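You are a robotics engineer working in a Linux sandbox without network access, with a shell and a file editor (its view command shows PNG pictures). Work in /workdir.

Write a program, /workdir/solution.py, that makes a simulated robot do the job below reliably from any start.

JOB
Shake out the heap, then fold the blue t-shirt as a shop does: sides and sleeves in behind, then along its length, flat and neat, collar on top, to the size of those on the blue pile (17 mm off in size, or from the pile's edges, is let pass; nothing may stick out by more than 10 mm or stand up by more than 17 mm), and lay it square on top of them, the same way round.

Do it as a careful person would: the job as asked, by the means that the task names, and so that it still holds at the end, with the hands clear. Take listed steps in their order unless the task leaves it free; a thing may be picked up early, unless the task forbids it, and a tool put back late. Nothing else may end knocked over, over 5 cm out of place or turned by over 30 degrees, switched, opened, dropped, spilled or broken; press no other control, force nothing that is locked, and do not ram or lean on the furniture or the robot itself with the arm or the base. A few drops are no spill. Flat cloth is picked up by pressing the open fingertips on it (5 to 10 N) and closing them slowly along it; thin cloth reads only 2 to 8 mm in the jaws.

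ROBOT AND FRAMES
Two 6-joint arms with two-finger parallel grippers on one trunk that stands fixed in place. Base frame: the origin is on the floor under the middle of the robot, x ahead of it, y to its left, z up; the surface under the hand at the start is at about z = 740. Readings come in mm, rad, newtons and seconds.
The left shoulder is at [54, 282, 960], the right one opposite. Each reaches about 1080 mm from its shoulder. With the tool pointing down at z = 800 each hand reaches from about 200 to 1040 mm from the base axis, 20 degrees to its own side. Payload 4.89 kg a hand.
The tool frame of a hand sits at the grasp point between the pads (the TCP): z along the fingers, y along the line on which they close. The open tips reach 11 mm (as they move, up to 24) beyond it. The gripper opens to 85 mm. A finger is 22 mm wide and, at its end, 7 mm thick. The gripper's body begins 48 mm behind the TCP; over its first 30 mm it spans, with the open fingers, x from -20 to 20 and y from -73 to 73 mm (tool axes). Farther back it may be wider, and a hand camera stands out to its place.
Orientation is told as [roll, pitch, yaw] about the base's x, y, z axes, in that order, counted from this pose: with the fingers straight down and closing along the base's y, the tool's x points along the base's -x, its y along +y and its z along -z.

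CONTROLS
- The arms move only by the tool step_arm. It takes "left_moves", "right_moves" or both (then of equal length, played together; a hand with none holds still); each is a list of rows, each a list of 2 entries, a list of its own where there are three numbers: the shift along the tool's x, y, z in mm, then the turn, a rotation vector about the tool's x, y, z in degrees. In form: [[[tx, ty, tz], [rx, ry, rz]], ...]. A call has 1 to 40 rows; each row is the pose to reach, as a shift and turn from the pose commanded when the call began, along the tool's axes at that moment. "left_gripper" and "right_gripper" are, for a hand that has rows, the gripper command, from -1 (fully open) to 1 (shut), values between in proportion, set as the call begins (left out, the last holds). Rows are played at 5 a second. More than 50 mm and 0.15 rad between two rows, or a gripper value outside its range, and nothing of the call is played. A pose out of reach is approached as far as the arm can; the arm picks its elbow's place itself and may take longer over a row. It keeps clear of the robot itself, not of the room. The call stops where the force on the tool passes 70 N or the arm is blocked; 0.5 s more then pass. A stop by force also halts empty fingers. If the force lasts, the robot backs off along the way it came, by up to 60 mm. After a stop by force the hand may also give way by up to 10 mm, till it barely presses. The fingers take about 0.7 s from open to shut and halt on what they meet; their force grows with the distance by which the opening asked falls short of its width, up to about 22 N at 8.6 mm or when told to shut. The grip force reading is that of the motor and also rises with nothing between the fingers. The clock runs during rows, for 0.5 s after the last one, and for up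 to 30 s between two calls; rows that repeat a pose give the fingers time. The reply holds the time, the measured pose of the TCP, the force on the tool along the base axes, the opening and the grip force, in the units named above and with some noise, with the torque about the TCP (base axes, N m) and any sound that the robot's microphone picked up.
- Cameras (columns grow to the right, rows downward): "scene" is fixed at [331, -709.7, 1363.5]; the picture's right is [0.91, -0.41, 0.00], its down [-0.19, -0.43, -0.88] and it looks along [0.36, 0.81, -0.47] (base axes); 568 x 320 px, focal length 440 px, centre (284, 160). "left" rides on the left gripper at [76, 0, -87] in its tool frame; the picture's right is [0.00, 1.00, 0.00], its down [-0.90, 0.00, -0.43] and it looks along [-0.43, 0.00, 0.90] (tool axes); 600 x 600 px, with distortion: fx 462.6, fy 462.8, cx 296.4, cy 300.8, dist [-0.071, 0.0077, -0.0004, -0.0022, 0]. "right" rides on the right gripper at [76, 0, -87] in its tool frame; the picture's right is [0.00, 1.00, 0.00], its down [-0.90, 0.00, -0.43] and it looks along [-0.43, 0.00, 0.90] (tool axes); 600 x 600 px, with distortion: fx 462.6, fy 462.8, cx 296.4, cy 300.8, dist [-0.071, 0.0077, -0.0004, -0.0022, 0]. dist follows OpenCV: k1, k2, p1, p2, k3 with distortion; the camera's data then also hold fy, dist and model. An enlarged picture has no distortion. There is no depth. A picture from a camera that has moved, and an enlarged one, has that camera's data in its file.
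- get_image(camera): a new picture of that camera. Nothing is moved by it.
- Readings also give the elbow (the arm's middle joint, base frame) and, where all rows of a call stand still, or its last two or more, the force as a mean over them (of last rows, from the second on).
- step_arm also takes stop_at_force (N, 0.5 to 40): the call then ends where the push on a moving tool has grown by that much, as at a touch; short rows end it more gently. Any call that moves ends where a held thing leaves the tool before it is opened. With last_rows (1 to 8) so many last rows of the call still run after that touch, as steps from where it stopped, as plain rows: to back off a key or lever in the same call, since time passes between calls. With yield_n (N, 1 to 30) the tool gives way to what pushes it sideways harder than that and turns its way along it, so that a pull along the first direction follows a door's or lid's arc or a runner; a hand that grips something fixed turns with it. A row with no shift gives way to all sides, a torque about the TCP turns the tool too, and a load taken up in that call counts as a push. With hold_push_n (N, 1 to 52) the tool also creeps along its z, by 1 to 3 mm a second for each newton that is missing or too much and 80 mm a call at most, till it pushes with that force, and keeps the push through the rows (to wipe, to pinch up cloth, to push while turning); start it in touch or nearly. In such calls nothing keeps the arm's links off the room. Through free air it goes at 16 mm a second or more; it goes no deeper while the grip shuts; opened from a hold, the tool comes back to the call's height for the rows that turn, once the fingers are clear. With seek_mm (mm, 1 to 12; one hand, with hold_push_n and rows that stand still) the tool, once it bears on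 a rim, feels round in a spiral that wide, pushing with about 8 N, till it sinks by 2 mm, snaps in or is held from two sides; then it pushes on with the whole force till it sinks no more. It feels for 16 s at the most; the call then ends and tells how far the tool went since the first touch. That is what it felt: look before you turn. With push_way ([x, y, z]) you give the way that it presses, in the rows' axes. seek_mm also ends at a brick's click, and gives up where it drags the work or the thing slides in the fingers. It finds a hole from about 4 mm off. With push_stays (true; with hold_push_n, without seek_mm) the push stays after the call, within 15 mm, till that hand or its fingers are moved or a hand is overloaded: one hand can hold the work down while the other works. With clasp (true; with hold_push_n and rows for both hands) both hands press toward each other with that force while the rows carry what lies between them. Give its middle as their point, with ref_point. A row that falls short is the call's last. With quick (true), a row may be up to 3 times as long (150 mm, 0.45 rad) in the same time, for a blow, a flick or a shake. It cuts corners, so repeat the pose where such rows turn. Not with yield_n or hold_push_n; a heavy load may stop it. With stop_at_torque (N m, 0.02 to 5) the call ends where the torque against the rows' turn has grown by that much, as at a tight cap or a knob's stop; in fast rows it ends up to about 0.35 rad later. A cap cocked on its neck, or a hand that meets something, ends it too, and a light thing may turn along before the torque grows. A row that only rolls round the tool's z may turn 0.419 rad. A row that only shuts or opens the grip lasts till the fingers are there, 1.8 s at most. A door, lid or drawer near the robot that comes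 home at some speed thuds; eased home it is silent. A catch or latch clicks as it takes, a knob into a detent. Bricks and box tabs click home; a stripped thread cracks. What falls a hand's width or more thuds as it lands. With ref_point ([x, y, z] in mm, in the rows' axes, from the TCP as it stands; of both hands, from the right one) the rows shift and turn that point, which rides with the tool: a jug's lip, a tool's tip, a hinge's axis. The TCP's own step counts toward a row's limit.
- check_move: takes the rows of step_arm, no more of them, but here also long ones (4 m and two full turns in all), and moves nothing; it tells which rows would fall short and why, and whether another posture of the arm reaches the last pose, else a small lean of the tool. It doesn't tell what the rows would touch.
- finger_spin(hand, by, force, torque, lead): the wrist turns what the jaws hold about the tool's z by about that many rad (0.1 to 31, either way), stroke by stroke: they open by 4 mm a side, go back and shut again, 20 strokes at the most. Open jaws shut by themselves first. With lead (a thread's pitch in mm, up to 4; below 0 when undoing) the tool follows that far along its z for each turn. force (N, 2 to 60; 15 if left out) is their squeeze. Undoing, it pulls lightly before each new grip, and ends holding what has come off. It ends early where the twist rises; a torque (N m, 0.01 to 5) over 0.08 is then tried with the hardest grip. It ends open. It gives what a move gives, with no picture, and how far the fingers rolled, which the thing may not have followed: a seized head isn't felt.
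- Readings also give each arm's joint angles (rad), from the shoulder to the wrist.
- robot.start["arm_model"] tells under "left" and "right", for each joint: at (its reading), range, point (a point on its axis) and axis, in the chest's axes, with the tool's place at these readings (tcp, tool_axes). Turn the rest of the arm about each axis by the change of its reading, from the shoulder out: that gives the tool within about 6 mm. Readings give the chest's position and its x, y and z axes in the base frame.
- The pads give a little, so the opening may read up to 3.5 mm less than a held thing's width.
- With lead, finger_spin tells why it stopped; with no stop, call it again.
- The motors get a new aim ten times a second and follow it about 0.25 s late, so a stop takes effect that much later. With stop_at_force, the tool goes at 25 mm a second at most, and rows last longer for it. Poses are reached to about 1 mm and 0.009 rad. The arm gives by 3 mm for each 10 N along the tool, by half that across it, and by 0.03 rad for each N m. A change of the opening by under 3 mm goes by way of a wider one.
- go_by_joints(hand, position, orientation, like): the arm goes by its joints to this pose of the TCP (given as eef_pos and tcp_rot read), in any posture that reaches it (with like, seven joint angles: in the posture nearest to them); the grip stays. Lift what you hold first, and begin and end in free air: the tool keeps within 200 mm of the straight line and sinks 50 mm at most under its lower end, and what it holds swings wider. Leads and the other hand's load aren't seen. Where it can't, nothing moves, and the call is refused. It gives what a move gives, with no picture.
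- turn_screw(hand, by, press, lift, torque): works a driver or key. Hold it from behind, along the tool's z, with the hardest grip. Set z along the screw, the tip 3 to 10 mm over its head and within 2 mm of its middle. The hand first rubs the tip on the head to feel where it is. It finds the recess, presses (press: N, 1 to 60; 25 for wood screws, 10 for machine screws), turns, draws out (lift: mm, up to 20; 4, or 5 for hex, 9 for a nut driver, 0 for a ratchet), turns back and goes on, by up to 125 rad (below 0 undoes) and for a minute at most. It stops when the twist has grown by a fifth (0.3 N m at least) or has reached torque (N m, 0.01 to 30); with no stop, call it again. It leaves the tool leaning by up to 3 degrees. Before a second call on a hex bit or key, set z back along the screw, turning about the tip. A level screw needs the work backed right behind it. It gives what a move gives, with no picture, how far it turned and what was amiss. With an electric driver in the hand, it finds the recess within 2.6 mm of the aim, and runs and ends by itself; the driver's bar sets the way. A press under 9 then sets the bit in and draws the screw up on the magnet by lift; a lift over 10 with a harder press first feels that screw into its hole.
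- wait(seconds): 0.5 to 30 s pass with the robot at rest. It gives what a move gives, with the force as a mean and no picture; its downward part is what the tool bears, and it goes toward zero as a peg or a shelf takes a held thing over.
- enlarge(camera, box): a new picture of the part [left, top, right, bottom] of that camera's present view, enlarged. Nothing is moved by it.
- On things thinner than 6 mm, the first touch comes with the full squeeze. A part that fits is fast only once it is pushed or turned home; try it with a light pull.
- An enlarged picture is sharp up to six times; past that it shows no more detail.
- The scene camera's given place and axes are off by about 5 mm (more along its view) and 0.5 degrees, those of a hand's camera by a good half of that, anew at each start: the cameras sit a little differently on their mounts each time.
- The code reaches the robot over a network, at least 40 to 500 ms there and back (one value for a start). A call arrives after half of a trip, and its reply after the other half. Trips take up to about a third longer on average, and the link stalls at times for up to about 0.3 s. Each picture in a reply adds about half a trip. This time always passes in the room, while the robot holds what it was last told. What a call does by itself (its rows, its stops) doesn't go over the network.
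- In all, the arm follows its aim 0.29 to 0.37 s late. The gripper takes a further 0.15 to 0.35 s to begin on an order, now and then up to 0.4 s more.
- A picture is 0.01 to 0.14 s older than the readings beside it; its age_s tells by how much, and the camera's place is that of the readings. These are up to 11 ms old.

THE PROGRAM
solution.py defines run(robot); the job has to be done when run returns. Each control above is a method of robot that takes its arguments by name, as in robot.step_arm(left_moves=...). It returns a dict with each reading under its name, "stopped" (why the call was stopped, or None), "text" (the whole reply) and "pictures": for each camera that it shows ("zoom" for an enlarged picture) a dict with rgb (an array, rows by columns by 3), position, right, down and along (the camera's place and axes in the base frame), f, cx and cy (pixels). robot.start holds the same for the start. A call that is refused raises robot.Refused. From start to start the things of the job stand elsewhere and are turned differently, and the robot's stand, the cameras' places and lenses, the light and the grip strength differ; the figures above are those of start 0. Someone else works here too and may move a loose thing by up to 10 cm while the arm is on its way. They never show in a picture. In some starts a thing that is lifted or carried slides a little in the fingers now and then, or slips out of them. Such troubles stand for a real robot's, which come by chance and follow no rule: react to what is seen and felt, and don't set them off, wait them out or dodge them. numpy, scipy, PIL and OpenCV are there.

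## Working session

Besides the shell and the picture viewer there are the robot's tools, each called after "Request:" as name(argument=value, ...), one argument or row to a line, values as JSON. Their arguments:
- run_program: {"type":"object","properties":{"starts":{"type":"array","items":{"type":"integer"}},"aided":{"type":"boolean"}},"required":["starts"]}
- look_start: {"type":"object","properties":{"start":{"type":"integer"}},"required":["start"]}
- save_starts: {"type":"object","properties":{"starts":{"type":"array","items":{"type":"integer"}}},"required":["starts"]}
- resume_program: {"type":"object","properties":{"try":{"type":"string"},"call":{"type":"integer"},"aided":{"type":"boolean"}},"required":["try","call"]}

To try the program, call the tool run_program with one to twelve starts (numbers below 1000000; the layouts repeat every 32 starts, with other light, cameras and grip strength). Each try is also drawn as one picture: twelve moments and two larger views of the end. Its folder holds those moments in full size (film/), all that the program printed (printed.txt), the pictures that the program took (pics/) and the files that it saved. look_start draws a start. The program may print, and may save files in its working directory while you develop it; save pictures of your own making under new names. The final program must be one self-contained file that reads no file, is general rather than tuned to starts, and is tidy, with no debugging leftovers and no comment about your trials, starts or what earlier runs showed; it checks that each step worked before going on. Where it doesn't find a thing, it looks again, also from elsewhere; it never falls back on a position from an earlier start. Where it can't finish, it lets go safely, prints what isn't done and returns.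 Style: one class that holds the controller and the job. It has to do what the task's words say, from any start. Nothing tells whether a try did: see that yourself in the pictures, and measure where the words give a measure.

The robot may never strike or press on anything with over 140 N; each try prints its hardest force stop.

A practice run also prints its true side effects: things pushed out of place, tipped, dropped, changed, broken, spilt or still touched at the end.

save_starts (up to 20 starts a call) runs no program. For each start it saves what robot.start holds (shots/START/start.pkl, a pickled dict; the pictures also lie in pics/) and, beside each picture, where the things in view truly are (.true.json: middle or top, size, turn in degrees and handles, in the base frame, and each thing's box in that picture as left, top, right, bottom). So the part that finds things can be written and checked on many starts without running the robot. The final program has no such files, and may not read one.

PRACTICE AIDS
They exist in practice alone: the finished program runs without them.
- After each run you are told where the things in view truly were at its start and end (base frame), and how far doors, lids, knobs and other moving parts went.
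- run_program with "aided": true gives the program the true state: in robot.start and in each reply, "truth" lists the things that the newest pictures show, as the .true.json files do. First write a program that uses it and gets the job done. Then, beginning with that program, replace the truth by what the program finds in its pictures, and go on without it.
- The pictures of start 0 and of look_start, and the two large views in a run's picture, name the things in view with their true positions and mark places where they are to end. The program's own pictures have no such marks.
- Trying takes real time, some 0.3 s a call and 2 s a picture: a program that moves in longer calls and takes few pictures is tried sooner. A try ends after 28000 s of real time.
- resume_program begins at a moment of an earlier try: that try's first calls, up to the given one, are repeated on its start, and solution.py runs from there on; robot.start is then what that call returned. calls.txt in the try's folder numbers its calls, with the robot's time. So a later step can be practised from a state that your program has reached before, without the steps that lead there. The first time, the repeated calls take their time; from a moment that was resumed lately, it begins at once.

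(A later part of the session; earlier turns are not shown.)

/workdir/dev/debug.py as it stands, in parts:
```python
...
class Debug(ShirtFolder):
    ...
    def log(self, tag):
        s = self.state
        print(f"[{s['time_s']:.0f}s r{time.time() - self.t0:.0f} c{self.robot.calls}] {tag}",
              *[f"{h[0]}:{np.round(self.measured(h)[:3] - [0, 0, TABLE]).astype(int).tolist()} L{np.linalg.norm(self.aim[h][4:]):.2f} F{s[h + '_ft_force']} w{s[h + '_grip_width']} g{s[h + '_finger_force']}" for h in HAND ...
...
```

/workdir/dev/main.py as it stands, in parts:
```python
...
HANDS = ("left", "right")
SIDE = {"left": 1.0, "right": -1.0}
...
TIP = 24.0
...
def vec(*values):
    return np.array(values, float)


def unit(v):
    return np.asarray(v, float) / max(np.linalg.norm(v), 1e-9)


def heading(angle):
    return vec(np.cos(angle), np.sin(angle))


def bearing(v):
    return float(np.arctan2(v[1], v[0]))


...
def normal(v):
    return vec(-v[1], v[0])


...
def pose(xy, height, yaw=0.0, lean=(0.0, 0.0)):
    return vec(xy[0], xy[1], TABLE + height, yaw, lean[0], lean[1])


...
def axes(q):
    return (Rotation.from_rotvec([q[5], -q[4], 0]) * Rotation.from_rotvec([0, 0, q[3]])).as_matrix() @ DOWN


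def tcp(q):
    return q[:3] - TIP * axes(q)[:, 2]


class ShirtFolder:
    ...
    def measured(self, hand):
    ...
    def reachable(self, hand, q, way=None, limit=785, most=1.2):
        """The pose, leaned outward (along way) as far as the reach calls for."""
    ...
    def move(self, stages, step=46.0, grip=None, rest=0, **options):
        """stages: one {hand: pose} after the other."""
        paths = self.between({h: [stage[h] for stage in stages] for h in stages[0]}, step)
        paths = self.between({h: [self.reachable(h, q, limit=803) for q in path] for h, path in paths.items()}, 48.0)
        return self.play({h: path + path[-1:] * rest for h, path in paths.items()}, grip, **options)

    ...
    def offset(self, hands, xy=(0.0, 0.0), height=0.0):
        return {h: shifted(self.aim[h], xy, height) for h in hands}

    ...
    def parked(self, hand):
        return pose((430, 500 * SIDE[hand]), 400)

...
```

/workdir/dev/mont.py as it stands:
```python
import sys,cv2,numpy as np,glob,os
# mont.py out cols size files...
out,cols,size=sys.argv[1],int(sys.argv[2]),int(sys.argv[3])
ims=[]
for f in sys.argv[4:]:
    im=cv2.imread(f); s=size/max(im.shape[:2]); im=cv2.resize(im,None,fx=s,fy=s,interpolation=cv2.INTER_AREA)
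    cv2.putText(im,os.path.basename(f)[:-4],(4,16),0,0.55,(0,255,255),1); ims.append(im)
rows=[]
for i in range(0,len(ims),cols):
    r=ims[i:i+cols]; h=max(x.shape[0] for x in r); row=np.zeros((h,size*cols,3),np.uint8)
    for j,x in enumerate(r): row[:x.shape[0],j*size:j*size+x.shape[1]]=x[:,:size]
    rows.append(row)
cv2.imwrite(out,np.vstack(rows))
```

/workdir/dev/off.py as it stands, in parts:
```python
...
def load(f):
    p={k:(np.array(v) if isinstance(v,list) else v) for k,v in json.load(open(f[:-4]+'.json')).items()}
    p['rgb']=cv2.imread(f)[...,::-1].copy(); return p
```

View /workdir/view/m.png

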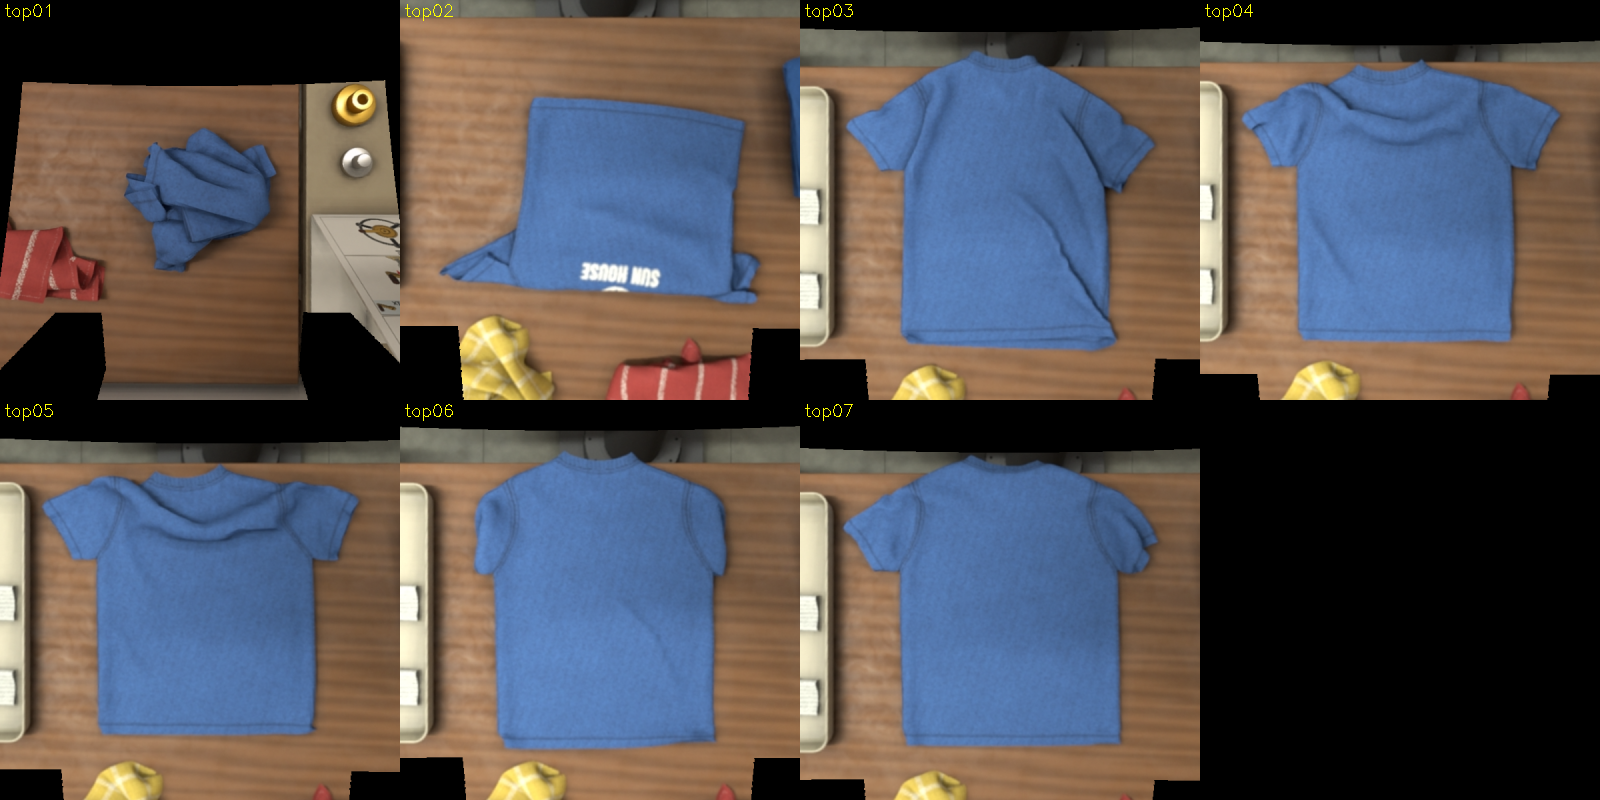

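```bash
cd /workdir; grep -n "check_move" -r dev/*.py | head; cat dev/build.sh; python3 - <<'E'
import pickle,glob
s=pickle.load(open('shots/0/start.pkl','rb'))
m=s['arm_model']
for h in m:
    print(h)
    for k,v in m[h].items(): print(' ',k,v)
E
cat > dev/k1.py <<'E'
import pickle, itertools
def rows(job, stages):
    call = {}
    for hand in stages[0]:
        origin, frame = tcp(job.aim[hand]), axes(job.aim[hand])
        call[hand + "_moves"] = [[(frame.T @ (tcp(s[hand]) - origin)).tolist(), Rotation.from_matrix(frame.T @ axes(s[hand])).as_rotvec(degrees=True).tolist()] for s in stages]
    return call
def main(job):
    part = {261: 0}.get(int(job.state["left_eef_pos"][1]), None)
    print(job.state["left_eef_pos"])
    P = lambda x, y, half, z, lean: {"left": pose((x, y + half), z, -np.pi / 2, lean), "right": pose((x, y - half), z, np.pi / 2, (0, 0.15 * (half < 100)))}
    job.move([{h: job.parked(h) for h in HANDS}], grip=30)
    job.move([P(470, -300, 145, 420, (0, -0.2))], grip=30, rest=2)
    job.log("there")
    out = []
    ys = (-350, -420, -490, -540)
    k = PARTS.index(min(PARTS, key=lambda p: abs(p - job.state["left_eef_pos"][1])))
    y = ys[k]
    for half, z, lean in itertools.product((68, 145, 230), (10, 200, 420), ((0, -0.15), (0, -0.4), (0, -0.7), (-0.3, -0.15), (-0.3, -0.5))):
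        res = []
        for x in (260, 290, 320, 350, 390):
            r = job.robot.check_move(**rows(job, [P(470, y, half, z, lean), P(x, y, half, z, lean)]))
            out.append((x, y, half, z, lean, r["text"]))
            if len(out) < 4: print({k: v for k, v in r.items() if k != "pictures"})
            res.append(r["text"])
            if "short" not in r["text"]: break
        print(y, half, z, lean, "x ok", x if "short" not in r["text"] else None, "|", res[-2][:0] if len(res) > 1 else "")
    pickle.dump(out, open("out.pkl", "wb"))
E
python3 - <<'E'
import pickle
print([pickle.load(open(f'/workdir/shots/{i}/start.pkl','rb'))['left_eef_pos'][1] for i in (0,1,2,3,4)])
E
```

```text
cd /workdir; cat dev/main.py dev/debug.py dev/$1.py > solution.py; python3 -m py_compile solution.py
left
  at [0.04555, 0.17593, 0.0, 1.69489, 1.87117, 1.57045, 0.04625]
  range [[-2.96706, 2.96706], [-1.65806, 1.95477], [0.0, 0.0], [0.03491, 2.86234], [-1.15192, 4.76475], [-2.96706, 2.96706], [-3.05433, 3.05433]]
  point [[60.0, 420.0, 0.0], [53.7, 282.1, 0.0], [53.7, 282.1, 0.0], [134.0, 409.6, 418.4], [508.1, 392.6, 302.6], [502.3, 265.7, 302.6], [602.2, 261.1, 202.6]]
  axis [[0.0, 0.0, -1.0], [0.0455, 0.999, 0.0], [0.0, 0.0, 0.0], [0.0455, 0.999, 0.0], [-0.0455, -0.999, 0.0], [0.999, -0.0455, 0.0003], [-0.0003, 0.0003, 1.0]]
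  slides [False, False, False, False, False, False, False]
  tcp [602.3, 261.1, 60.5]
  tool_axes [[-1.0, -0.0006, -0.0003], [-0.0006, 1.0, -0.0003], [0.0003, -0.0003, -1.0]]
right
  at [-0.19059, 0.09826, 0.0, 1.56992, 1.66871, 1.57254, -0.19129]
  range [[-2.96706, 2.96706], [-1.65806, 1.95477], [0.0, 0.0], [0.03491, 2.86234], [-1.15192, 4.76475], [-2.96706, 2.96706], [-3.05433, 3.05433]]
  point [[60.0, -420.0, 0.0], [86.1, -284.5, 0.0], [86.1, -284.5, 0.0], [102.3, -421.0, 422.9], [485.3, -494.9, 384.9], [509.4, -370.2, 384.9], [607.6, -389.4, 284.9]]
  axis [[0.0, 0.0, 1.0], [0.1894, 0.9819, 0.0], [0.0, 0.0, 0.0], [0.1894, 0.9819, 0.0], [-0.1894, -0.9819, 0.0], [-0.9819, 0.1894, -0.0006], [0.0003, -0.0018, -1.0]]
  slides [False, False, False, False, False, False, False]
  tcp [607.7, -389.6, 142.9]
  tool_axes [[-1.0, -0.0007, -0.0003], [-0.0007, 1.0, -0.0018], [0.0003, -0.0018, -1.0]]
[261.2, 259.4, 259.0, 297.3, 221.4]
```

```bash
cd /workdir; sed -i '1i PARTS = [261.2, 259.0, 297.3, 221.4]' dev/k1.py; sed -i 's/^import pickle, itertools/import pickle, itertools/' dev/k1.py; sed -i 's/k = PARTS.index(min(PARTS, key=lambda p: abs(p - job.state\["left_eef_pos"\]\[1\])))/k = PARTS.index(min(PARTS, key=lambda p: abs(p - job.robot.start["left_eef_pos"][1])))/' dev/k1.py; bash dev/build.sh k1
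```

```text
(no output)
```

Request:
run_program(
  starts=[0,2,3,4],
  aided=true,
)

```text
start 0: the program ran to its end; ended at 19 s after 85 calls; force stops 0; side effects: none; picture: runs/014_start0/film.png
truly, at the start (base frame, mm): blue t-shirt middle [725.0, -27.0, 768.0], its own corners (two of the hem, then the upper outer ends) [[663.0, -6.0, 742.0], [687.0, -94.0, 742.0], [716.0, -123.0, 741.0], [686.0, 58.0, 741.0]], the middle of its top edge [824.0, -53.0, 742.0], 20% lying open; three-legged press stand middle [588.0, 325.0, 787.0], turned -90.0 degrees; brass press cap middle [574.0, 175.0, 757.0], turned 90.0 degrees; steel piston middle [659.0, 180.0, 755.0], turned 90.0 degrees; leaflet middle [833.0, 325.0, 873.0], turned -90.0 degrees; press crank middle [484.0, 176.0, 765.0], turned -90.0 degrees; threaded spindle middle [394.0, 200.0, 796.0], turned 90.0 degrees; brass thumb nut middle [474.0, 385.0, 747.0], turned 90.0 degrees; wide-holed die middle [394.0, 279.0, 763.0], turned 90.0 degrees; rice dough roll middle [509.0, 480.0, 771.0], turned 90.0 degrees; fine-holed die middle [394.0, 361.0, 763.0], turned 90.0 degrees; wooden die board middle [394.0, 325.0, 758.0], turned -90.0 degrees; small steel saucer middle [509.0, 480.0, 745.0], turned 90.0 degrees; star die middle [394.0, 443.0, 763.0], turned 90.0 degrees; red tea towel middle [809.0, -341.0, 760.0], its own corners [[735.0, -352.0, 741.0], [830.0, -455.0, 741.0], [864.0, -275.0, 767.0], [818.0, -196.0, 741.0]], 19% lying open; tiffin fork middle [456.0, 618.0, 811.0], turned -90.0 degrees
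truly, at the end (base frame, mm): blue t-shirt middle [725.0, -27.0, 768.0], its own corners (two of the hem, then the upper outer ends) [[663.0, -6.0, 742.0], [687.0, -94.0, 742.0], [716.0, -123.0, 741.0], [686.0, 58.0, 741.0]], the middle of its top edge [824.0, -53.0, 742.0], 20% lying open; folded blue t-shirt middle [406.0, -86.0, 771.0], turned -83.0 degrees; folded blue t-shirt middle [418.0, -76.0, 750.0], turned -85.0 degrees

start 2: the program ran to its end; ended at 17 s after 90 calls; force stops 0; side effects: none; picture: runs/014_start2/film.png
truly, at the start (base frame, mm): blue t-shirt middle [785.0, -20.0, 768.0], its own corners (two of the hem, then the upper outer ends) [[724.0, 5.0, 742.0], [743.0, -85.0, 742.0], [771.0, -115.0, 741.0], [749.0, 67.0, 741.0]], the middle of its top edge [882.0, -50.0, 742.0], 20% lying open; three-legged press stand middle [638.0, 325.0, 787.0], turned -90.0 degrees; threaded spindle middle [444.0, 200.0, 796.0], turned 90.0 degrees; brass press cap middle [624.0, 175.0, 757.0], turned 90.0 degrees; press crank middle [534.0, 176.0, 765.0], turned -90.0 degrees; wide-holed die middle [444.0, 279.0, 763.0], turned 90.0 degrees; steel piston middle [709.0, 180.0, 755.0], turned 90.0 degrees; brass thumb nut middle [524.0, 385.0, 747.0], turned 90.0 degrees; fine-holed die middle [444.0, 361.0, 763.0], turned 90.0 degrees; red tea towel middle [859.0, -341.0, 760.0], its own corners [[785.0, -351.0, 741.0], [880.0, -455.0, 741.0], [914.0, -275.0, 767.0], [868.0, -196.0, 741.0]], 19% lying open; wooden die board middle [444.0, 325.0, 758.0], turned -90.0 degrees; folded blue t-shirt middle [462.0, -110.0, 771.0], turned -100.0 degrees; leaflet middle [883.0, 325.0, 873.0], turned -90.0 degrees; rice dough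 roll middle [559.0, 480.0, 771.0], turned 90.0 degrees; folded blue t-shirt middle [472.0, -113.0, 750.0], turned -103.0 degrees; star die middle [444.0, 443.0, 763.0], turned 90.0 degrees
truly, at the end (base frame, mm): blue t-shirt middle [785.0, -20.0, 768.0], its own corners (two of the hem, then the upper outer ends) [[724.0, 5.0, 742.0], [743.0, -85.0, 742.0], [771.0, -115.0, 741.0], [749.0, 67.0, 741.0]], the middle of its top edge [882.0, -50.0, 742.0], 20% lying open; folded blue t-shirt middle [462.0, -110.0, 771.0], turned -100.0 degrees; folded blue t-shirt middle [472.0, -113.0, 750.0], turned -103.0 degrees

start 3: the program ran to its end; ended at 51 s after 119 calls; force stops 0; side effects: none; picture: runs/014_start3/film.png
truly, at the start (base frame, mm): blue t-shirt middle [713.0, 9.0, 768.0], its own corners (two of the hem, then the upper outer ends) [[653.0, 36.0, 742.0], [668.0, -55.0, 742.0], [694.0, -86.0, 741.0], [682.0, 97.0, 741.0]], the middle of its top edge [808.0, -27.0, 742.0], 20% lying open; red tea towel middle [809.0, -292.0, 760.0], its own corners [[735.0, -302.0, 741.0], [830.0, -405.0, 741.0], [864.0, -225.0, 767.0], [818.0, -146.0, 741.0]], 19% lying open; leaflet middle [833.0, 375.0, 873.0], turned -90.0 degrees; three-legged press stand middle [588.0, 375.0, 787.0], turned -90.0 degrees; steel piston middle [659.0, 230.0, 755.0], turned 90.0 degrees; brass press cap middle [574.0, 225.0, 757.0], turned 90.0 degrees; folded blue t-shirt middle [413.0, -64.0, 771.0], turned -92.0 degrees; small steel saucer middle [509.0, 530.0, 745.0], turned 90.0 degrees; folded blue t-shirt middle [423.0, -63.0, 750.0], turned -95.0 degrees; yellow napkin middle [802.0, -577.0, 760.0], its own corners [[786.0, -508.0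, 741.0], [845.0, -605.0, 741.0], [843.0, -666.0, 741.0], [718.0, -553.0, 741.0]], 23% lying open
truly, at the end (base frame, mm): blue t-shirt middle [713.0, 9.0, 768.0], its own corners (two of the hem, then the upper outer ends) [[653.0, 36.0, 742.0], [668.0, -55.0, 742.0], [694.0, -86.0, 741.0], [682.0, 97.0, 741.0]], the middle of its top edge [808.0, -27.0, 742.0], 20% lying open; folded blue t-shirt middle [413.0, -64.0, 771.0], turned -92.0 degrees; folded blue t-shirt middle [423.0, -63.0, 750.0], turned -95.0 degrees

start 4: the program ran to its end; ended at 15 s after 136 calls; force stops 0; side effects: none; picture: runs/014_start4/film.png
truly, at the start (base frame, mm): blue t-shirt middle [748.0, -40.0, 768.0], its own corners (two of the hem, then the upper outer ends) [[683.0, -40.0, 742.0], [735.0, -116.0, 742.0], [772.0, -133.0, 741.0], [683.0, 27.0, 741.0]], the middle of its top edge [850.0, -31.0, 742.0], 21% lying open; three-legged press stand middle [588.0, 325.0, 787.0], turned -90.0 degrees; brass press cap middle [574.0, 175.0, 757.0], turned 90.0 degrees; press crank middle [484.0, 176.0, 765.0], turned -90.0 degrees; steel piston middle [659.0, 180.0, 755.0], turned 90.0 degrees; red tea towel middle [809.0, -341.0, 760.0], its own corners [[735.0, -352.0, 741.0], [830.0, -455.0, 741.0], [864.0, -275.0, 767.0], [818.0, -196.0, 741.0]], 19% lying open; brass thumb nut middle [474.0, 385.0, 747.0], turned 90.0 degrees; leaflet middle [833.0, 325.0, 873.0], turned -90.0 degrees; wooden die board middle [394.0, 325.0, 758.0], turned -90.0 degrees; fine-holed die middle [394.0, 361.0, 763.0], turned 90.0 degrees; rice dough roll middle [509.0, 480.0, 771.0], turned 90.0 degrees; small steel saucer middle [509.0, 480.0, 745.0],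 turned 90.0 degrees; star die middle [394.0, 443.0, 763.0], turned 90.0 degrees; folded blue t-shirt middle [407.0, -61.0, 771.0], turned -92.0 degrees; folded blue t-shirt middle [417.0, -61.0, 750.0], turned -95.0 degrees; yellow napkin middle [803.0, -626.0, 760.0], its own corners [[786.0, -558.0, 741.0], [846.0, -655.0, 741.0], [844.0, -715.0, 741.0], [718.0, -603.0, 741.0]], 23% lying open
truly, at the end (base frame, mm): blue t-shirt middle [748.0, -40.0, 768.0], its own corners (two of the hem, then the upper outer ends) [[683.0, -40.0, 742.0], [735.0, -116.0, 742.0], [772.0, -133.0, 741.0], [683.0, 27.0, 741.0]], the middle of its top edge [850.0, -31.0, 742.0], 21% lying open; folded blue t-shirt middle [407.0, -61.0, 771.0], turned -92.0 degrees
```

```bash
cd /workdir; head -4 runs/014_start4/log.txt | cut -c1-700; python3 - <<'E'
import pickle,collections
T=collections.defaultdict(dict); why=collections.Counter()
for s in (0,2,3,4):
    for x,y,half,z,lean,t in pickle.load(open(f'runs/014_start{s}/out.pkl','rb')):
        ok='short' not in t
        k=(half,z,lean)
        T[k].setdefault(y,None)
        if ok and T[k][y] is None: T[k][y]=x
        if not ok: why[t[:130].replace('\n',' ')[:130]]+=0
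        last=t
        if not ok and x==390: T[k][y]='arm' if 'other arm' in t else 'rch'
for k in T: print(k,[T[k].get(y) for y in (-350,-420,-490,-540)])
for k in list(why)[:3]: print(k)
E
```

```text
[574.8, 221.4, 999.1]
[6s r5 c2] there l:[469, -156, 424] L0.20 F[0.7, 0.2, -0.4] w30.3 g0.2 r:[470, -447, 420] L0.00 F[-0.4, 0.1, -0.5] w30.6 g0.1
{'stopped': None, 'text': 'left hand would fall short: row 1, 2 (row 1: joint 3 at its end (1 is at the shoulder); short by 37.0 mm and 0.0 rad; no clear posture reaches the last pose from here; it does with the tool turned by [-0.192, 0.192, -0.035] rad about the base axes)\nright hand would fall short: row 2 (row 2: the arm would meet the other arm; short by 64.0 mm and 0.0 rad; another posture of the arm reaches the last pose)', 'left hand would fall short': 'row 1, 2 (row 1: joint 3 at its end (1 is at the shoulder); short by 37.0 mm and 0.0 rad; no clear posture reaches the last pose from here; it does with the tool turned by [-0.192, 0.192, -0.035] rad about the base axes)', 'right han
{'stopped': None, 'text': 'left hand would fall short: row 1, 2 (row 1: joint 3 at its end (1 is at the shoulder); short by 37.0 mm and 0.0 rad; another posture of the arm reaches the last pose)\nright hand would fall short: row 2 (row 2: the arm would meet the other arm; short by 65.0 mm and 0.0 rad; another posture of the arm reaches the last pose)', 'left hand would fall short': 'row 1, 2 (row 1: joint 3 at its end (1 is at the shoulder); short by 37.0 mm and 0.0 rad; another posture of the arm reaches the last pose)', 'right hand would fall short': 'row 2 (row 2: the arm would meet the other arm; short by 65.0 mm and 0.0 rad; another posture of the arm reaches the last pose)', 'truth': [
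(68, 10, (0, -0.15)) [350, 320, 350, 'rch']
(68, 10, (0, -0.4)) [350, 320, 320, 350]
(68, 10, (0, -0.7)) [350, 320, 290, 320]
(68, 10, (-0.3, -0.15)) [350, 320, 'rch', 'rch']
(68, 10, (-0.3, -0.5)) [350, 320, 290, 260]
(68, 200, (0, -0.15)) [290, 290, 'rch', 'rch']
(68, 200, (0, -0.4)) [290, 320, 320, 290]
(68, 200, (0, -0.7)) [290, 320, 320, 260]
(68, 200, (-0.3, -0.15)) [260, 290, 'rch', 'rch']
(68, 200, (-0.3, -0.5)) [260, 290, 290, 290]
(68, 420, (0, -0.15)) [260, 'rch', 'rch', 'rch']
(68, 420, (0, -0.4)) [260, 260, 'rch', 'rch']
(68, 420, (0, -0.7)) [260, 290, 320, 260]
(68, 420, (-0.3, -0.15)) ['rch', 'rch', 'rch', 'rch']
(68, 420, (-0.3, -0.5)) [260, 260, 'rch', 'rch']
(145, 10, (0, -0.15)) [320, 290, 320, 350]
(145, 10, (0, -0.4)) [320, 290, 260, 290]
(145, 10, (0, -0.7)) [320, 290, 260, 260]
(145, 10, (-0.3, -0.15)) [320, 290, 260, 260]
(145, 10, (-0.3, -0.5)) [320, 290, 260, 260]
(145, 200, (0, -0.15)) [260, 320, 320, 350]
(145, 200, (0, -0.4)) [260, 290, 320, 350]
(145, 200, (0, -0.7)) [260, 260, 320, 350]
(145, 200, (-0.3, -0.15)) [260, 290, 320, 'rch']
(145, 200, (-0.3, -0.5)) [260, 260, 320, 320]
(145, 420, (0, -0.15)) [260, 260, 'rch', 'rch']
(145, 420, (0, -0.4)) [260, 260, 290, 'rch']
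(145, 420, (0, -0.7)) [260, 260, 290, 320]
(145, 420, (-0.3, -0.15)) [260, 'rch', 'rch', 'rch']
(145, 420, (-0.3, -0.5)) [260, 260, 260, 'rch']
(230, 10, (0, -0.15)) [290, 260, 260, 260]
(230, 10, (0, -0.4)) [290, 260, 260, 260]
(230, 10, (0, -0.7)) [290, 260, 260, 260]
(230, 10, (-0.3, -0.15)) [290, 260, 260, 260]
(230, 10, (-0.3, -0.5)) [290, 260, 260, 260]
(230, 200, (0, -0.15)) [260, 260, 260, 320]
(230, 200, (0, -0.4)) [260, 260, 260, 260]
(230, 200, (0, -0.7)) [260, 260, 260, 260]
(230, 200, (-0.3, -0.15)) [260, 260, 260, 290]
(230, 200, (-0.3, -0.5)) [260, 260, 260, 260]
(230, 420, (0, -0.15)) [260, 290, 320, 'rch']
(230, 420, (0, -0.4)) [290, 290, 290, 290]
(230, 420, (0, -0.7)) [260, 260, 290, 290]
(230, 420, (-0.3, -0.15)) [260, 290, 'rch', 'rch']
(230, 420, (-0.3, -0.5)) [260, 290, 260, 260]
right hand would fall short: row 2 (row 2: the arm would meet the robot's body; short by 70.0 mm and 0.0 rad; another posture of t
right hand would fall short: row 2 (row 2: the arm would meet the robot's body; short by 39.0 mm and 0.0 rad; another posture of t
right hand would fall short: row 2 (row 2: the arm would meet the robot's body; short by 10.0 mm and 0.0 rad; no clear posture rea
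```

```bash
cd /workdir; cat > dev/k2.py <<'E'
import pickle
def main(job):
    rng = np.random.default_rng(int(job.robot.start["left_eef_pos"][1] * 10))
    job.move([{h: job.parked(h) for h in HANDS}], grip=10)
    out = []
    for i in range(26):
        half = rng.choice((62, 145, 230)); z = rng.choice((90, 90, 200, 330, 430, 520))
        y = rng.uniform(-420, -120) - half
        if y - half < -720: y = -720 + half
        ll = vec(rng.uniform(-0.4, 0), rng.uniform(-0.7, -0.15)); lr = vec(rng.choice((0, 0, -0.3)), rng.choice((0, 0.2)) if half > 100 else 0.2)
        P = lambda x: {"left": job.reachable("left", pose((x, y + half), z, -np.pi / 2, ll)), "right": pose((x, y - half), z, np.pi / 2, lr)}
        home = {"left": pose((480, -130), 380, -np.pi / 2, (0, -0.3)), "right": pose((480, -480), 380, np.pi / 2)}
        job.move([job.offset(HANDS, (60, 0), 10), home], grip=10)
        ok = job.move([P(440)], grip=10) and job.move([P(190)], step=14, grip=10)
        s = job.state
        out.append(dict(ok=ok, text=s["text"], aim={h: job.measured(h) for h in HANDS}, j={h: s[h + "_joint angles"] for h in HANDS}, e={h: s[h + "_elbow"] for h in HANDS}))
        job.log("sample")
    pickle.dump((out, job.robot.start["arm_model"]), open("out.pkl", "wb"))
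E
bash dev/build.sh k2
```

```text
(no output)
```

Request:
run_program(
  starts=[0,32,64],
  aided=true,
)

```text
start 0: the program ran to its end; ended at 260 s after 79 calls; force stops 0; side effects: none; picture: runs/015_start0/film.png
truly, at the start (base frame, mm): blue t-shirt middle [725.0, -27.0, 768.0], its own corners (two of the hem, then the upper outer ends) [[663.0, -6.0, 742.0], [687.0, -94.0, 742.0], [716.0, -123.0, 741.0], [686.0, 58.0, 741.0]], the middle of its top edge [824.0, -53.0, 742.0], 20% lying open; three-legged press stand middle [588.0, 325.0, 787.0], turned -90.0 degrees; brass press cap middle [574.0, 175.0, 757.0], turned 90.0 degrees; steel piston middle [659.0, 180.0, 755.0], turned 90.0 degrees; leaflet middle [833.0, 325.0, 873.0], turned -90.0 degrees; press crank middle [484.0, 176.0, 765.0], turned -90.0 degrees; threaded spindle middle [394.0, 200.0, 796.0], turned 90.0 degrees; brass thumb nut middle [474.0, 385.0, 747.0], turned 90.0 degrees; wide-holed die middle [394.0, 279.0, 763.0], turned 90.0 degrees; rice dough roll middle [509.0, 480.0, 771.0], turned 90.0 degrees; fine-holed die middle [394.0, 361.0, 763.0], turned 90.0 degrees; wooden die board middle [394.0, 325.0, 758.0], turned -90.0 degrees; small steel saucer middle [509.0, 480.0, 745.0], turned 90.0 degrees; star die middle [394.0, 443.0, 763.0], turned 90.0 degrees; red tea towel middle [809.0, -341.0, 760.0], its own corners [[735.0, -352.0, 741.0], [830.0, -455.0, 741.0], [864.0, -275.0, 767.0], [818.0, -196.0, 741.0]], 19% lying open; tiffin fork middle [456.0, 618.0, 811.0], turned -90.0 degrees
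truly, at the end (base frame, mm): blue t-shirt middle [725.0, -27.0, 768.0], its own corners (two of the hem, then the upper outer ends) [[663.0, -6.0, 742.0], [687.0, -94.0, 742.0], [716.0, -123.0, 741.0], [686.0, 58.0, 741.0]], the middle of its top edge [824.0, -53.0, 742.0], 20% lying open

start 32: the program ran to its end; ended at 257 s after 79 calls; force stops 0; side effects: none; picture: runs/015_start32/film.png
truly, at the start (base frame, mm): blue t-shirt middle [725.0, -27.0, 768.0], its own corners (two of the hem, then the upper outer ends) [[663.0, -6.0, 742.0], [687.0, -95.0, 742.0], [716.0, -124.0, 741.0], [686.0, 57.0, 741.0]], the middle of its top edge [824.0, -53.0, 742.0], 20% lying open; threaded spindle middle [394.0, 200.0, 796.0], turned 90.0 degrees; brass press cap middle [574.0, 175.0, 757.0], turned 90.0 degrees; press crank middle [484.0, 176.0, 765.0], turned -90.0 degrees; three-legged press stand middle [588.0, 325.0, 787.0], turned -90.0 degrees; steel piston middle [659.0, 180.0, 755.0], turned 90.0 degrees; wide-holed die middle [394.0, 279.0, 763.0], turned 90.0 degrees; folded blue t-shirt middle [406.0, -86.0, 771.0], turned -83.0 degrees; wooden die board middle [394.0, 325.0, 758.0], turned -90.0 degrees; red tea towel middle [809.0, -342.0, 760.0], its own corners [[735.0, -352.0, 741.0], [830.0, -455.0, 741.0], [864.0, -275.0, 767.0], [818.0, -196.0, 741.0]], 19% lying open; fine-holed die middle [394.0, 361.0, 763.0], turned 90.0 degrees; folded blue t-shirt middle [418.0, -76.0, 750.0], turned -85.0 degrees; brass thumb nut middle [474.0, 385.0, 747.0], turned 90.0 degrees; leaflet middle [833.0, 325.0, 873.0], turned -90.0 degrees
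truly, at the end (base frame, mm): blue t-shirt middle [725.0, -27.0, 768.0], its own corners (two of the hem, then the upper outer ends) [[663.0, -6.0, 742.0], [687.0, -95.0, 742.0], [716.0, -124.0, 741.0], [686.0, 57.0, 741.0]], the middle of its top edge [824.0, -53.0, 742.0], 20% lying open

start 64: the program ran to its end; ended at 229 s after 79 calls; force stops 0; side effects: none; picture: runs/015_start64/film.png
truly, at the start (base frame, mm): blue t-shirt middle [725.0, -27.0, 768.0], its own corners (two of the hem, then the upper outer ends) [[663.0, -6.0, 742.0], [687.0, -95.0, 742.0], [716.0, -124.0, 741.0], [686.0, 57.0, 741.0]], the middle of its top edge [824.0, -53.0, 742.0], 20% lying open; steel piston middle [659.0, 180.0, 755.0], turned 90.0 degrees; three-legged press stand middle [588.0, 325.0, 787.0], turned -90.0 degrees; brass press cap middle [574.0, 175.0, 757.0], turned 90.0 degrees; leaflet middle [833.0, 325.0, 873.0], turned -90.0 degrees; red tea towel middle [809.0, -342.0, 760.0], its own corners [[735.0, -352.0, 741.0], [830.0, -455.0, 741.0], [864.0, -275.0, 767.0], [818.0, -196.0, 741.0]], 19% lying open; press crank middle [484.0, 176.0, 765.0], turned -90.0 degrees; yellow napkin middle [802.0, -627.0, 760.0], its own corners [[786.0, -558.0, 741.0], [845.0, -655.0, 741.0], [843.0, -716.0, 741.0], [718.0, -603.0, 741.0]], 23% lying open; folded blue t-shirt middle [406.0, -86.0, 771.0], turned -83.0 degrees; folded blue t-shirt middle [418.0, -76.0, 750.0], turned -85.0 degrees
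truly, at the end (base frame, mm): blue t-shirt middle [725.0, -27.0, 768.0], its own corners (two of the hem, then the upper outer ends) [[663.0, -6.0, 742.0], [687.0, -95.0, 742.0], [716.0, -124.0, 741.0], [686.0, 57.0, 741.0]], the middle of its top edge [824.0, -53.0, 742.0], 20% lying open; folded blue t-shirt middle [406.0, -86.0, 771.0], turned -83.0 degrees; folded blue t-shirt middle [418.0, -76.0, 750.0], turned -85.0 degrees; white sock middle [432.0, -931.0, 748.0], its own corners (two of the hem, then the upper outer ends) [[345.0, -1029.0, 751.0], [481.0, -966.0, 749.0], [491.0, -807.0, 750.0], [440.0, -807.0, 751.0]], the middle of its top edge [417.0, -942.0, 748.0], 100% lying open; cream laundry tray middle [479.0, -922.0, 757.0], turned -90.0 degrees; white sock middle [557.0, -931.0, 748.0], its own corners (two of the hem, then the upper outer ends) [[470.0, -1028.0, 751.0], [607.0, -965.0, 749.0], [616.0, -807.0, 749.0], [565.0, -807.0, 751.0]], the middle of its top edge [543.0, -942.0, 748.0], 100% lying open
```

```bash
cd /workdir; cat > dev/caps.py <<'E'
import pickle,sys,re,numpy as np
sys.path.insert(0,'dev')
exec(open('dev/main.py').read())
S=[]
for s in (0,32,64):
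    out,model=pickle.load(open(f'runs/015_start{s}/out.pkl','rb')); S+=out
def skel(hand,q):
    base=vec(60,420*SIDE[hand],960); F=axes(q); z=F[:,2]
    w2=q[:3]-(242+TIP)*z
    d=w2[:2]-base[:2]; az=bearing(d)+SIDE[hand]*np.arcsin(min(1,134/np.linalg.norm(d)))
    out=vec(*heading(az),0); inn=-SIDE[hand]*vec(*normal(heading(az)),0)
    w1o=w2-100*unit(np.cross(z,vec(*normal(heading(az)),0)))
    r,h=(w1o-base)@out,(w1o-base)[2]; D=np.hypot(r,h)
    a=np.arctan2(h,r)+np.arccos(np.clip((425**2+D*D-392**2)/(2*425*D),-1,1))
    el=base+425*(np.cos(a)*out+np.sin(a)*vec(0,0,1))
    return {'ped':(base-vec(0,0,300),base+vec(0,0,10)),'sh':(base,base+150*inn),'up':(base+138*inn,el+138*inn),'el':(el,el+150*inn),'fo':(el+7*inn,w1o-127*inn),'w1':(w1o-127*inn,w1o),'w2':(w1o,w2),'tool':(w2,q[:3]-80*z),'cam':(tcp(q)+F@vec(60,0,-90),tcp(q)+F@vec(80,0,-90))},el+7*inn
def dist(a,b):
    t=np.linspace(0,1,40)[:,None]
    A=a[0]+t*(a[1]-a[0]);B=b[0]+t*(b[1]-b[0])
    return np.linalg.norm(A[:,None]-B[None],axis=2).min()
R=dict(ped=70,sh=62,up=56,el=58,fo=48,w1=42,w2=42,tool=45,cam=30)
if __name__=="__main__":
  for s in S:
    K={h:skel(h,s['aim'][h]) for h in HANDS}
    why=set(re.findall(r"(left|right) hand[^\n]*?(other arm|robot's body|joint \d|itself)",s['text']))
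    pairs=sorted((dist(K['left'][0][a],K['right'][0][b])-R[a]-R[b],a,b) for a in R for b in R)
    own=sorted((dist(K['right'][0][a],K['right'][0][b])-R[a]-R[b],a,b) for a in ('ped','sh','up') for b in ('w1','w2','tool','cam'))
    print(s['ok'],why,[np.round(s['aim'][h][:3]-[0,0,740]).astype(int).tolist() for h in HANDS],'%d %s-%s'%pairs[0],'| own %d %s-%s'%own[0], 'e%d'%np.linalg.norm(K['right'][1]-s['e']['right']))
E
python3 dev/caps.py | sed "s/robot's body/body/; s/other arm/arm/g" | sort | cut -c1-170
```

```text
False {('left', 'arm')} [[207, -326, 520], [203, -451, 521]] 13 cam-el | own 199 up-tool e1
False {('left', 'arm')} [[222, -339, 329], [228, -462, 331]] 23 cam-up | own 109 sh-tool e1
False {('left', 'arm')} [[237, -300, 430], [231, -590, 430]] 28 cam-up | own 236 up-tool e3
False {('left', 'arm')} [[238, -393, 329], [239, -517, 332]] 28 cam-up | own 170 sh-tool e4
False {('left', 'arm')} [[249, -351, 432], [246, -642, 429]] 28 w1-el | own 282 up-tool e2
False {('left', 'arm')} [[252, -220, 329], [247, -510, 329]] 21 tool-up | own 138 sh-tool e3
False {('left', 'arm')} [[274, -260, 520], [274, -719, 520]] 42 tool-el | own 294 up-w1 e2
False {('left', 'arm')} [[280, -318, 431], [273, -609, 430]] 29 tool-up | own 255 up-tool e1
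False {('left', 'arm')} [[281, -311, 199], [275, -599, 201]] 27 tool-sh | own 186 sh-tool e2
False {('left', 'arm')} [[285, -308, 90], [275, -432, 90]] 25 tool-sh | own 46 ped-w1 e3
False {('left', 'arm')} [[293, -361, 199], [286, -651, 200]] 26 tool-sh | own 177 up-w1 e0
False {('left', 'arm')} [[307, -417, 88], [299, -708, 93]] 25 tool-sh | own 224 up-w1 e2
False {('left', 'arm')} [[318, -257, 520], [316, -718, 519]] 60 tool-el | own 294 up-w1 e2
False {('right', "body")} [[203, -242, 430], [208, -365, 431]] 68 cam-up | own 151 up-tool e4
False {('right', "body")} [[205, -170, 91], [215, -294, 90]] 64 tool-sh | own 45 sh-tool e2
False {('right', "body")} [[217, -198, 90], [224, -322, 90]] 60 tool-sh | own 46 sh-tool e3
False {('right', "body")} [[217, -214, 90], [227, -338, 90]] 56 tool-sh | own 45 sh-tool e3
False {('right', "body")} [[217, -293, 330], [234, -418, 330]] 37 tool-up | own 102 sh-tool e2
False {('right', "body")} [[219, -256, 330], [225, -380, 329]] 58 tool-up | own 91 sh-tool e2
False {('right', "body")} [[231, -180, 329], [237, -469, 329]] 70 tool-up | own 120 sh-tool e2
False {('right', "body")} [[232, -148, 200], [250, -438, 199]] 74 tool-up | own 24 sh-tool e2
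False {('right', "body")} [[245, -130, 89], [251, -253, 91]] 78 tool-tool | own 35 ped-w1 e3
False {('right', "body")} [[245, -263, 203], [259, -389, 199]] 27 tool-sh | own 27 sh-tool e3
False {('right', "body")} [[246, -216, 199], [254, -340, 200]] 56 tool-sh | own 28 sh-tool e0
False {('right', "body")} [[246, -220, 201], [256, -345, 199]] 65 tool-sh | own 29 sh-tool e4
False {('right', "body")} [[258, -230, 91], [272, -355, 89]] 52 tool-sh | own 34 ped-w1 e0
False {('right', "body")} [[259, -176, 89], [268, -299, 89]] 65 tool-tool | own 33 ped-w1 e3
False {('right', "body")} [[273, -150, 90], [279, -441, 90]] 122 tool-sh | own 33 ped-w1 e3
False {('right', 'arm'), ('left', 'arm')} [[205, -313, 331], [195, -435, 330]] 22 tool-up | own 112 sh-tool e1
False {('right', 'arm'), ('left', 'arm')} [[215, -410, 521], [213, -534, 520]] 19 cam-up | own 230 up-tool e1
False {('right', 'arm'), ('left', 'arm')} [[239, -287, 331], [237, -577, 330]] 7 tool-up | own 199 sh-tool e2
False {('right', 'arm'), ('left', 'arm')} [[240, -198, 330], [245, -490, 330]] 17 tool-up | own 128 sh-tool e3
False {('right', 'arm'), ('left', 'arm')} [[241, -165, 330], [248, -627, 330]] 31 tool-el | own 204 sh-tool e2
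False {('right', 'arm'), ('left', 'arm')} [[254, -206, 430], [253, -666, 430]] 55 tool-up | own 290 up-w1 e1
False {('right', 'arm'), ('left', 'arm')} [[254, -305, 330], [252, -596, 330]] 5 tool-up | own 191 sh-tool e2
False {('right', 'arm'), ('left', 'arm')} [[257, -182, 429], [257, -473, 430]] 77 tool-up | own 196 up-tool e1
False {('right', 'arm'), ('left', 'arm')} [[257, -246, 330], [258, -537, 329]] 32 tool-up | own 158 sh-tool e3
False {('right', 'arm'), ('left', 'arm')} [[262, -265, 326], [262, -553, 329]] 45 tool-up | own 169 sh-tool e2
False {('right', 'arm'), ('left', 'arm')} [[262, -401, 431], [261, -524, 429]] 71 cam-up | own 213 up-tool e2
False {('right', 'arm'), ('left', 'arm')} [[276, -345, 200], [276, -468, 201]] 37 tool-sh | own 114 sh-tool e2
False {('right', 'arm'), ('left', 'arm')} [[276, -404, 430], [265, -695, 429]] 35 w1-el | own 287 up-w1 e2
False {('right', 'arm'), ('left', 'arm')} [[279, -235, 430], [279, -522, 429]] 69 tool-up | own 223 up-tool e2
False {('right', 'arm'), ('left', 'arm')} [[284, -261, 430], [280, -721, 430]] 44 tool-up | own 290 up-w1 e1
False {('right', 'arm'), ('left', 'arm')} [[286, -260, 428], [286, -720, 429]] 49 tool-up | own 294 up-w1 e2
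False {('right', 'arm'), ('left', 'arm')} [[287, -260, 519], [280, -721, 520]] 50 tool-el | own 294 up-w1 e2
False {('right', 'arm'), ('left', 'arm')} [[287, -262, 522], [287, -719, 518]] 63 tool-el | own 294 up-w1 e3
False {('right', 'arm'), ('left', 'arm')} [[288, -259, 430], [288, -719, 431]] 48 tool-up | own 294 up-w1 e2
False {('right', 'arm'), ('left', 'arm')} [[299, -409, 91], [293, -533, 90]] 32 tool-sh | own 95 ped-w1 e2
False {('right', 'arm'), ('left', 'arm')} [[300, -260, 521], [299, -720, 521]] 65 tool-el | own 294 up-w1 e1
False {('right', 'arm'), ('left', 'arm')} [[327, -340, 200], [328, -630, 200]] 44 tool-sh | own 187 up-w1 e2
False {('right', 'arm')} [[205, -127, 430], [211, -585, 430]] 49 tool-el | own 234 up-tool e1
False {('right', 'joint 6')} [[203, -173, 90], [211, -632, 89]] 131 tool-up | own 63 ped-w1 e3
False {('right', 'joint 6')} [[203, -260, 200], [217, -720, 202]] 61 tool-up | own 187 up-w1 e1
False {('right', 'joint 6')} [[204, -207, 91], [213, -666, 92]] 121 tool-sh | own 90 ped-w1 e2
False {('right', 'joint 6')} [[204, -260, 91], [219, -718, 91]] 81 tool-sh | own 171 up-w1 e0
False {('right', 'joint 6')} [[204, -261, 202], [218, -720, 200]] 76 tool-up | own 219 up-w1 e1
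False {('right', 'joint 6')} [[205, -152, 89], [209, -612, 91]] 186 tool-up | own 52 ped-w1 e3
False {('right', 'joint 6')} [[205, -252, 90], [221, -712, 90]] 75 tool-sh | own 168 up-w1 e2
False {('right', 'joint 6')} [[205, -260, 201], [219, -721, 199]] 78 tool-up | own 218 up-w1 e1
False {('right', 'joint 6')} [[205, -260, 90], [222, -719, 89]] 72 tool-sh | own 172 up-w1 e2
False {('right', 'joint 6')} [[205, -261, 202], [217, -721, 199]] 54 tool-up | own 185 up-w1 e3
True set() [[189, -153, 332], [192, -278, 330]] 95 tool-tool | own 115 sh-tool e2
True set() [[189, -185, 200], [190, -474, 201]] 46 tool-up | own 40 sh-tool e2
True set() [[189, -192, 429], [190, -316, 430]] 72 tool-tool | own 147 up-tool e1
True set() [[189, -200, 428], [201, -321, 430]] 71 tool-tool | own 156 up-tool e0
True set() [[189, -205, 90], [189, -666, 89]] 130 tool-sh | own 153 up-w1 e2
True set() [[189, -259, 90], [191, -717, 89]] 62 tool-sh | own 146 up-w1 e2
True set() [[190, -130, 90], [200, -592, 90]] 182 tool-sh | own 80 ped-w1 e2
True set() [[190, -158, 430], [191, -282, 430]] 101 tool-tool | own 173 up-tool e2
True set() [[190, -196, 90], [191, -485, 90]] 36 tool-up | own 44 sh-tool e2
True set() [[190, -208, 520], [191, -333, 521]] 72 tool-tool | own 179 up-tool e5
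True set() [[190, -261, 90], [190, -719, 90]] 80 tool-sh | own 147 up-w1 e2
True set() [[191, -144, 517], [190, -267, 521]] 78 tool-tool | own 210 up-tool e3
True set() [[191, -260, 90], [191, -719, 90]] 81 tool-sh | own 147 up-w1 e4
True set() [[191, -262, 90], [191, -720, 91]] 44 tool-sh | own 186 up-w1 e4
True set() [[192, -179, 521], [191, -640, 520]] 31 tool-el | own 272 up-tool e2
True {('right', 'joint 6')} [[189, -328, 520], [201, -451, 521]] 25 cam-el | own 199 up-tool e0
True {('right', 'joint 6')} [[191, -332, 428], [199, -458, 430]] 4 cam-up | own 160 up-tool e3
```

```bash
cd /workdir; python3 - <<'E'
import glob,json,re
for s in range(16):
    P=set();tow=None
    for f in glob.glob(f'shots/{s}/pics/*.true.json'):
        d=json.load(open(f)); d=d if isinstance(d,list) else d.get('things',d)
        for t in d:
            if t['name'].startswith('folded') and t['centre'][2]>760: P.add((t['centre'][0],t['centre'][1],t['yaw']+90))
            if t['name'].startswith('red'): tow=t['centre'][:2]
    print(s,P,tow)
E
ls shots; ls shots/0/pics
```

```text
0 set() [809.0, -341.0]
1 {(411.0, -70.0, -4.0)} [809.0, -292.0]
2 {(462.0, -110.0, -10.0)} [859.0, -341.0]
3 {(413.0, -64.0, -2.0)} [809.0, -292.0]
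4 {(407.0, -61.0, -2.0)} [809.0, -341.0]
5 {(424.0, 197.0, 17.0)} [809.0, 8.0]
6 {(363.0, 32.0, 1.0)} [759.0, -192.0]
7 set() [759.0, -242.0]
8 {(467.0, -58.0, -7.0)} None
9 {(419.0, 328.0, 10.0)} [809.0, 108.0]
10 {(370.0, 79.0, 3.0)} [759.0, -192.0]
11 {(436.0, -42.0, 6.0)} [809.0, -292.0]
12 {(421.0, -27.0, 4.0)} [809.0, -292.0]
13 set() [759.0, -291.0]
14 {(474.0, 84.0, -14.0)} None
15 {(436.0, -43.0, 1.0)} [809.0, -192.0]
0
1
10
11
12
13
14
15
2
3
4
5
6
7
8
9
000_left.json
000_left.png
000_left.true.json
000_right.json
000_right.png
000_right.true.json
000_scene.json
000_scene.png
000_scene.true.json
```

```bash
cd /workdir; ls runs/013_start9/film runs/013_start9/pics | tr '\n' ' ' | cut -c1-900; echo; tail -9 runs/013_start9/calls.txt | cut -c1-220; cat dev/off.py; python3 dev/mont.py view/m.png 3 520 $(ls runs/013_start9/pics/*right.png | tail -1) $(ls runs/013_start9/film/*.png | tail -2)
```

```text
runs/013_start9/film: 00_0s.png 01_21s.png 02_36s.png 03_56s.png 04_71s.png 05_92s.png 06_106s.png 07_127s.png 08_145s.png 09_172s.png 10_192s.png 11_216s.png  runs/013_start9/pics: 000_left.json 000_left.png 000_right.json 000_right.png 000_scene.json 000_scene.png 002_left.json 002_left.png 003_right.json 003_right.png 006_left.json 006_left.png 009_left.json 009_left.png 010_right.json 010_right.png 032_right.json 032_right.png 034_left.json 034_left.png 035_right.json 035_right.png 050_right.json 050_right.png 052_left.json 052_left.png 053_right.json 053_right.png 067_right.json 067_right.png 069_left.json 069_left.png 070_right.json 070_right.png 083_right.json 083_right.png 086_left.json 086_left.png 087_right.json 087_right.png 099_right.json 099_right.png 102_left.json 102_left.png 103_right.json 103_right.png 115_right.json 115_right.png 117_right.json 117_right.png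 

90 195.8 s get_image
91 199.6 s step_arm
92 199.7 s get_image
93 201.8 s step_arm
94 203.0 s step_arm
95 208.8 s step_arm
96 211.0 s step_arm
97 213.3 s step_arm
98 215.7 s step_arm
import json,cv2,numpy as np,glob,sys,os
def load(f):
    p={k:(np.array(v) if isinstance(v,list) else v) for k,v in json.load(open(f[:-4]+'.json')).items()}
    p['rgb']=cv2.imread(f)[...,::-1].copy(); return p
```

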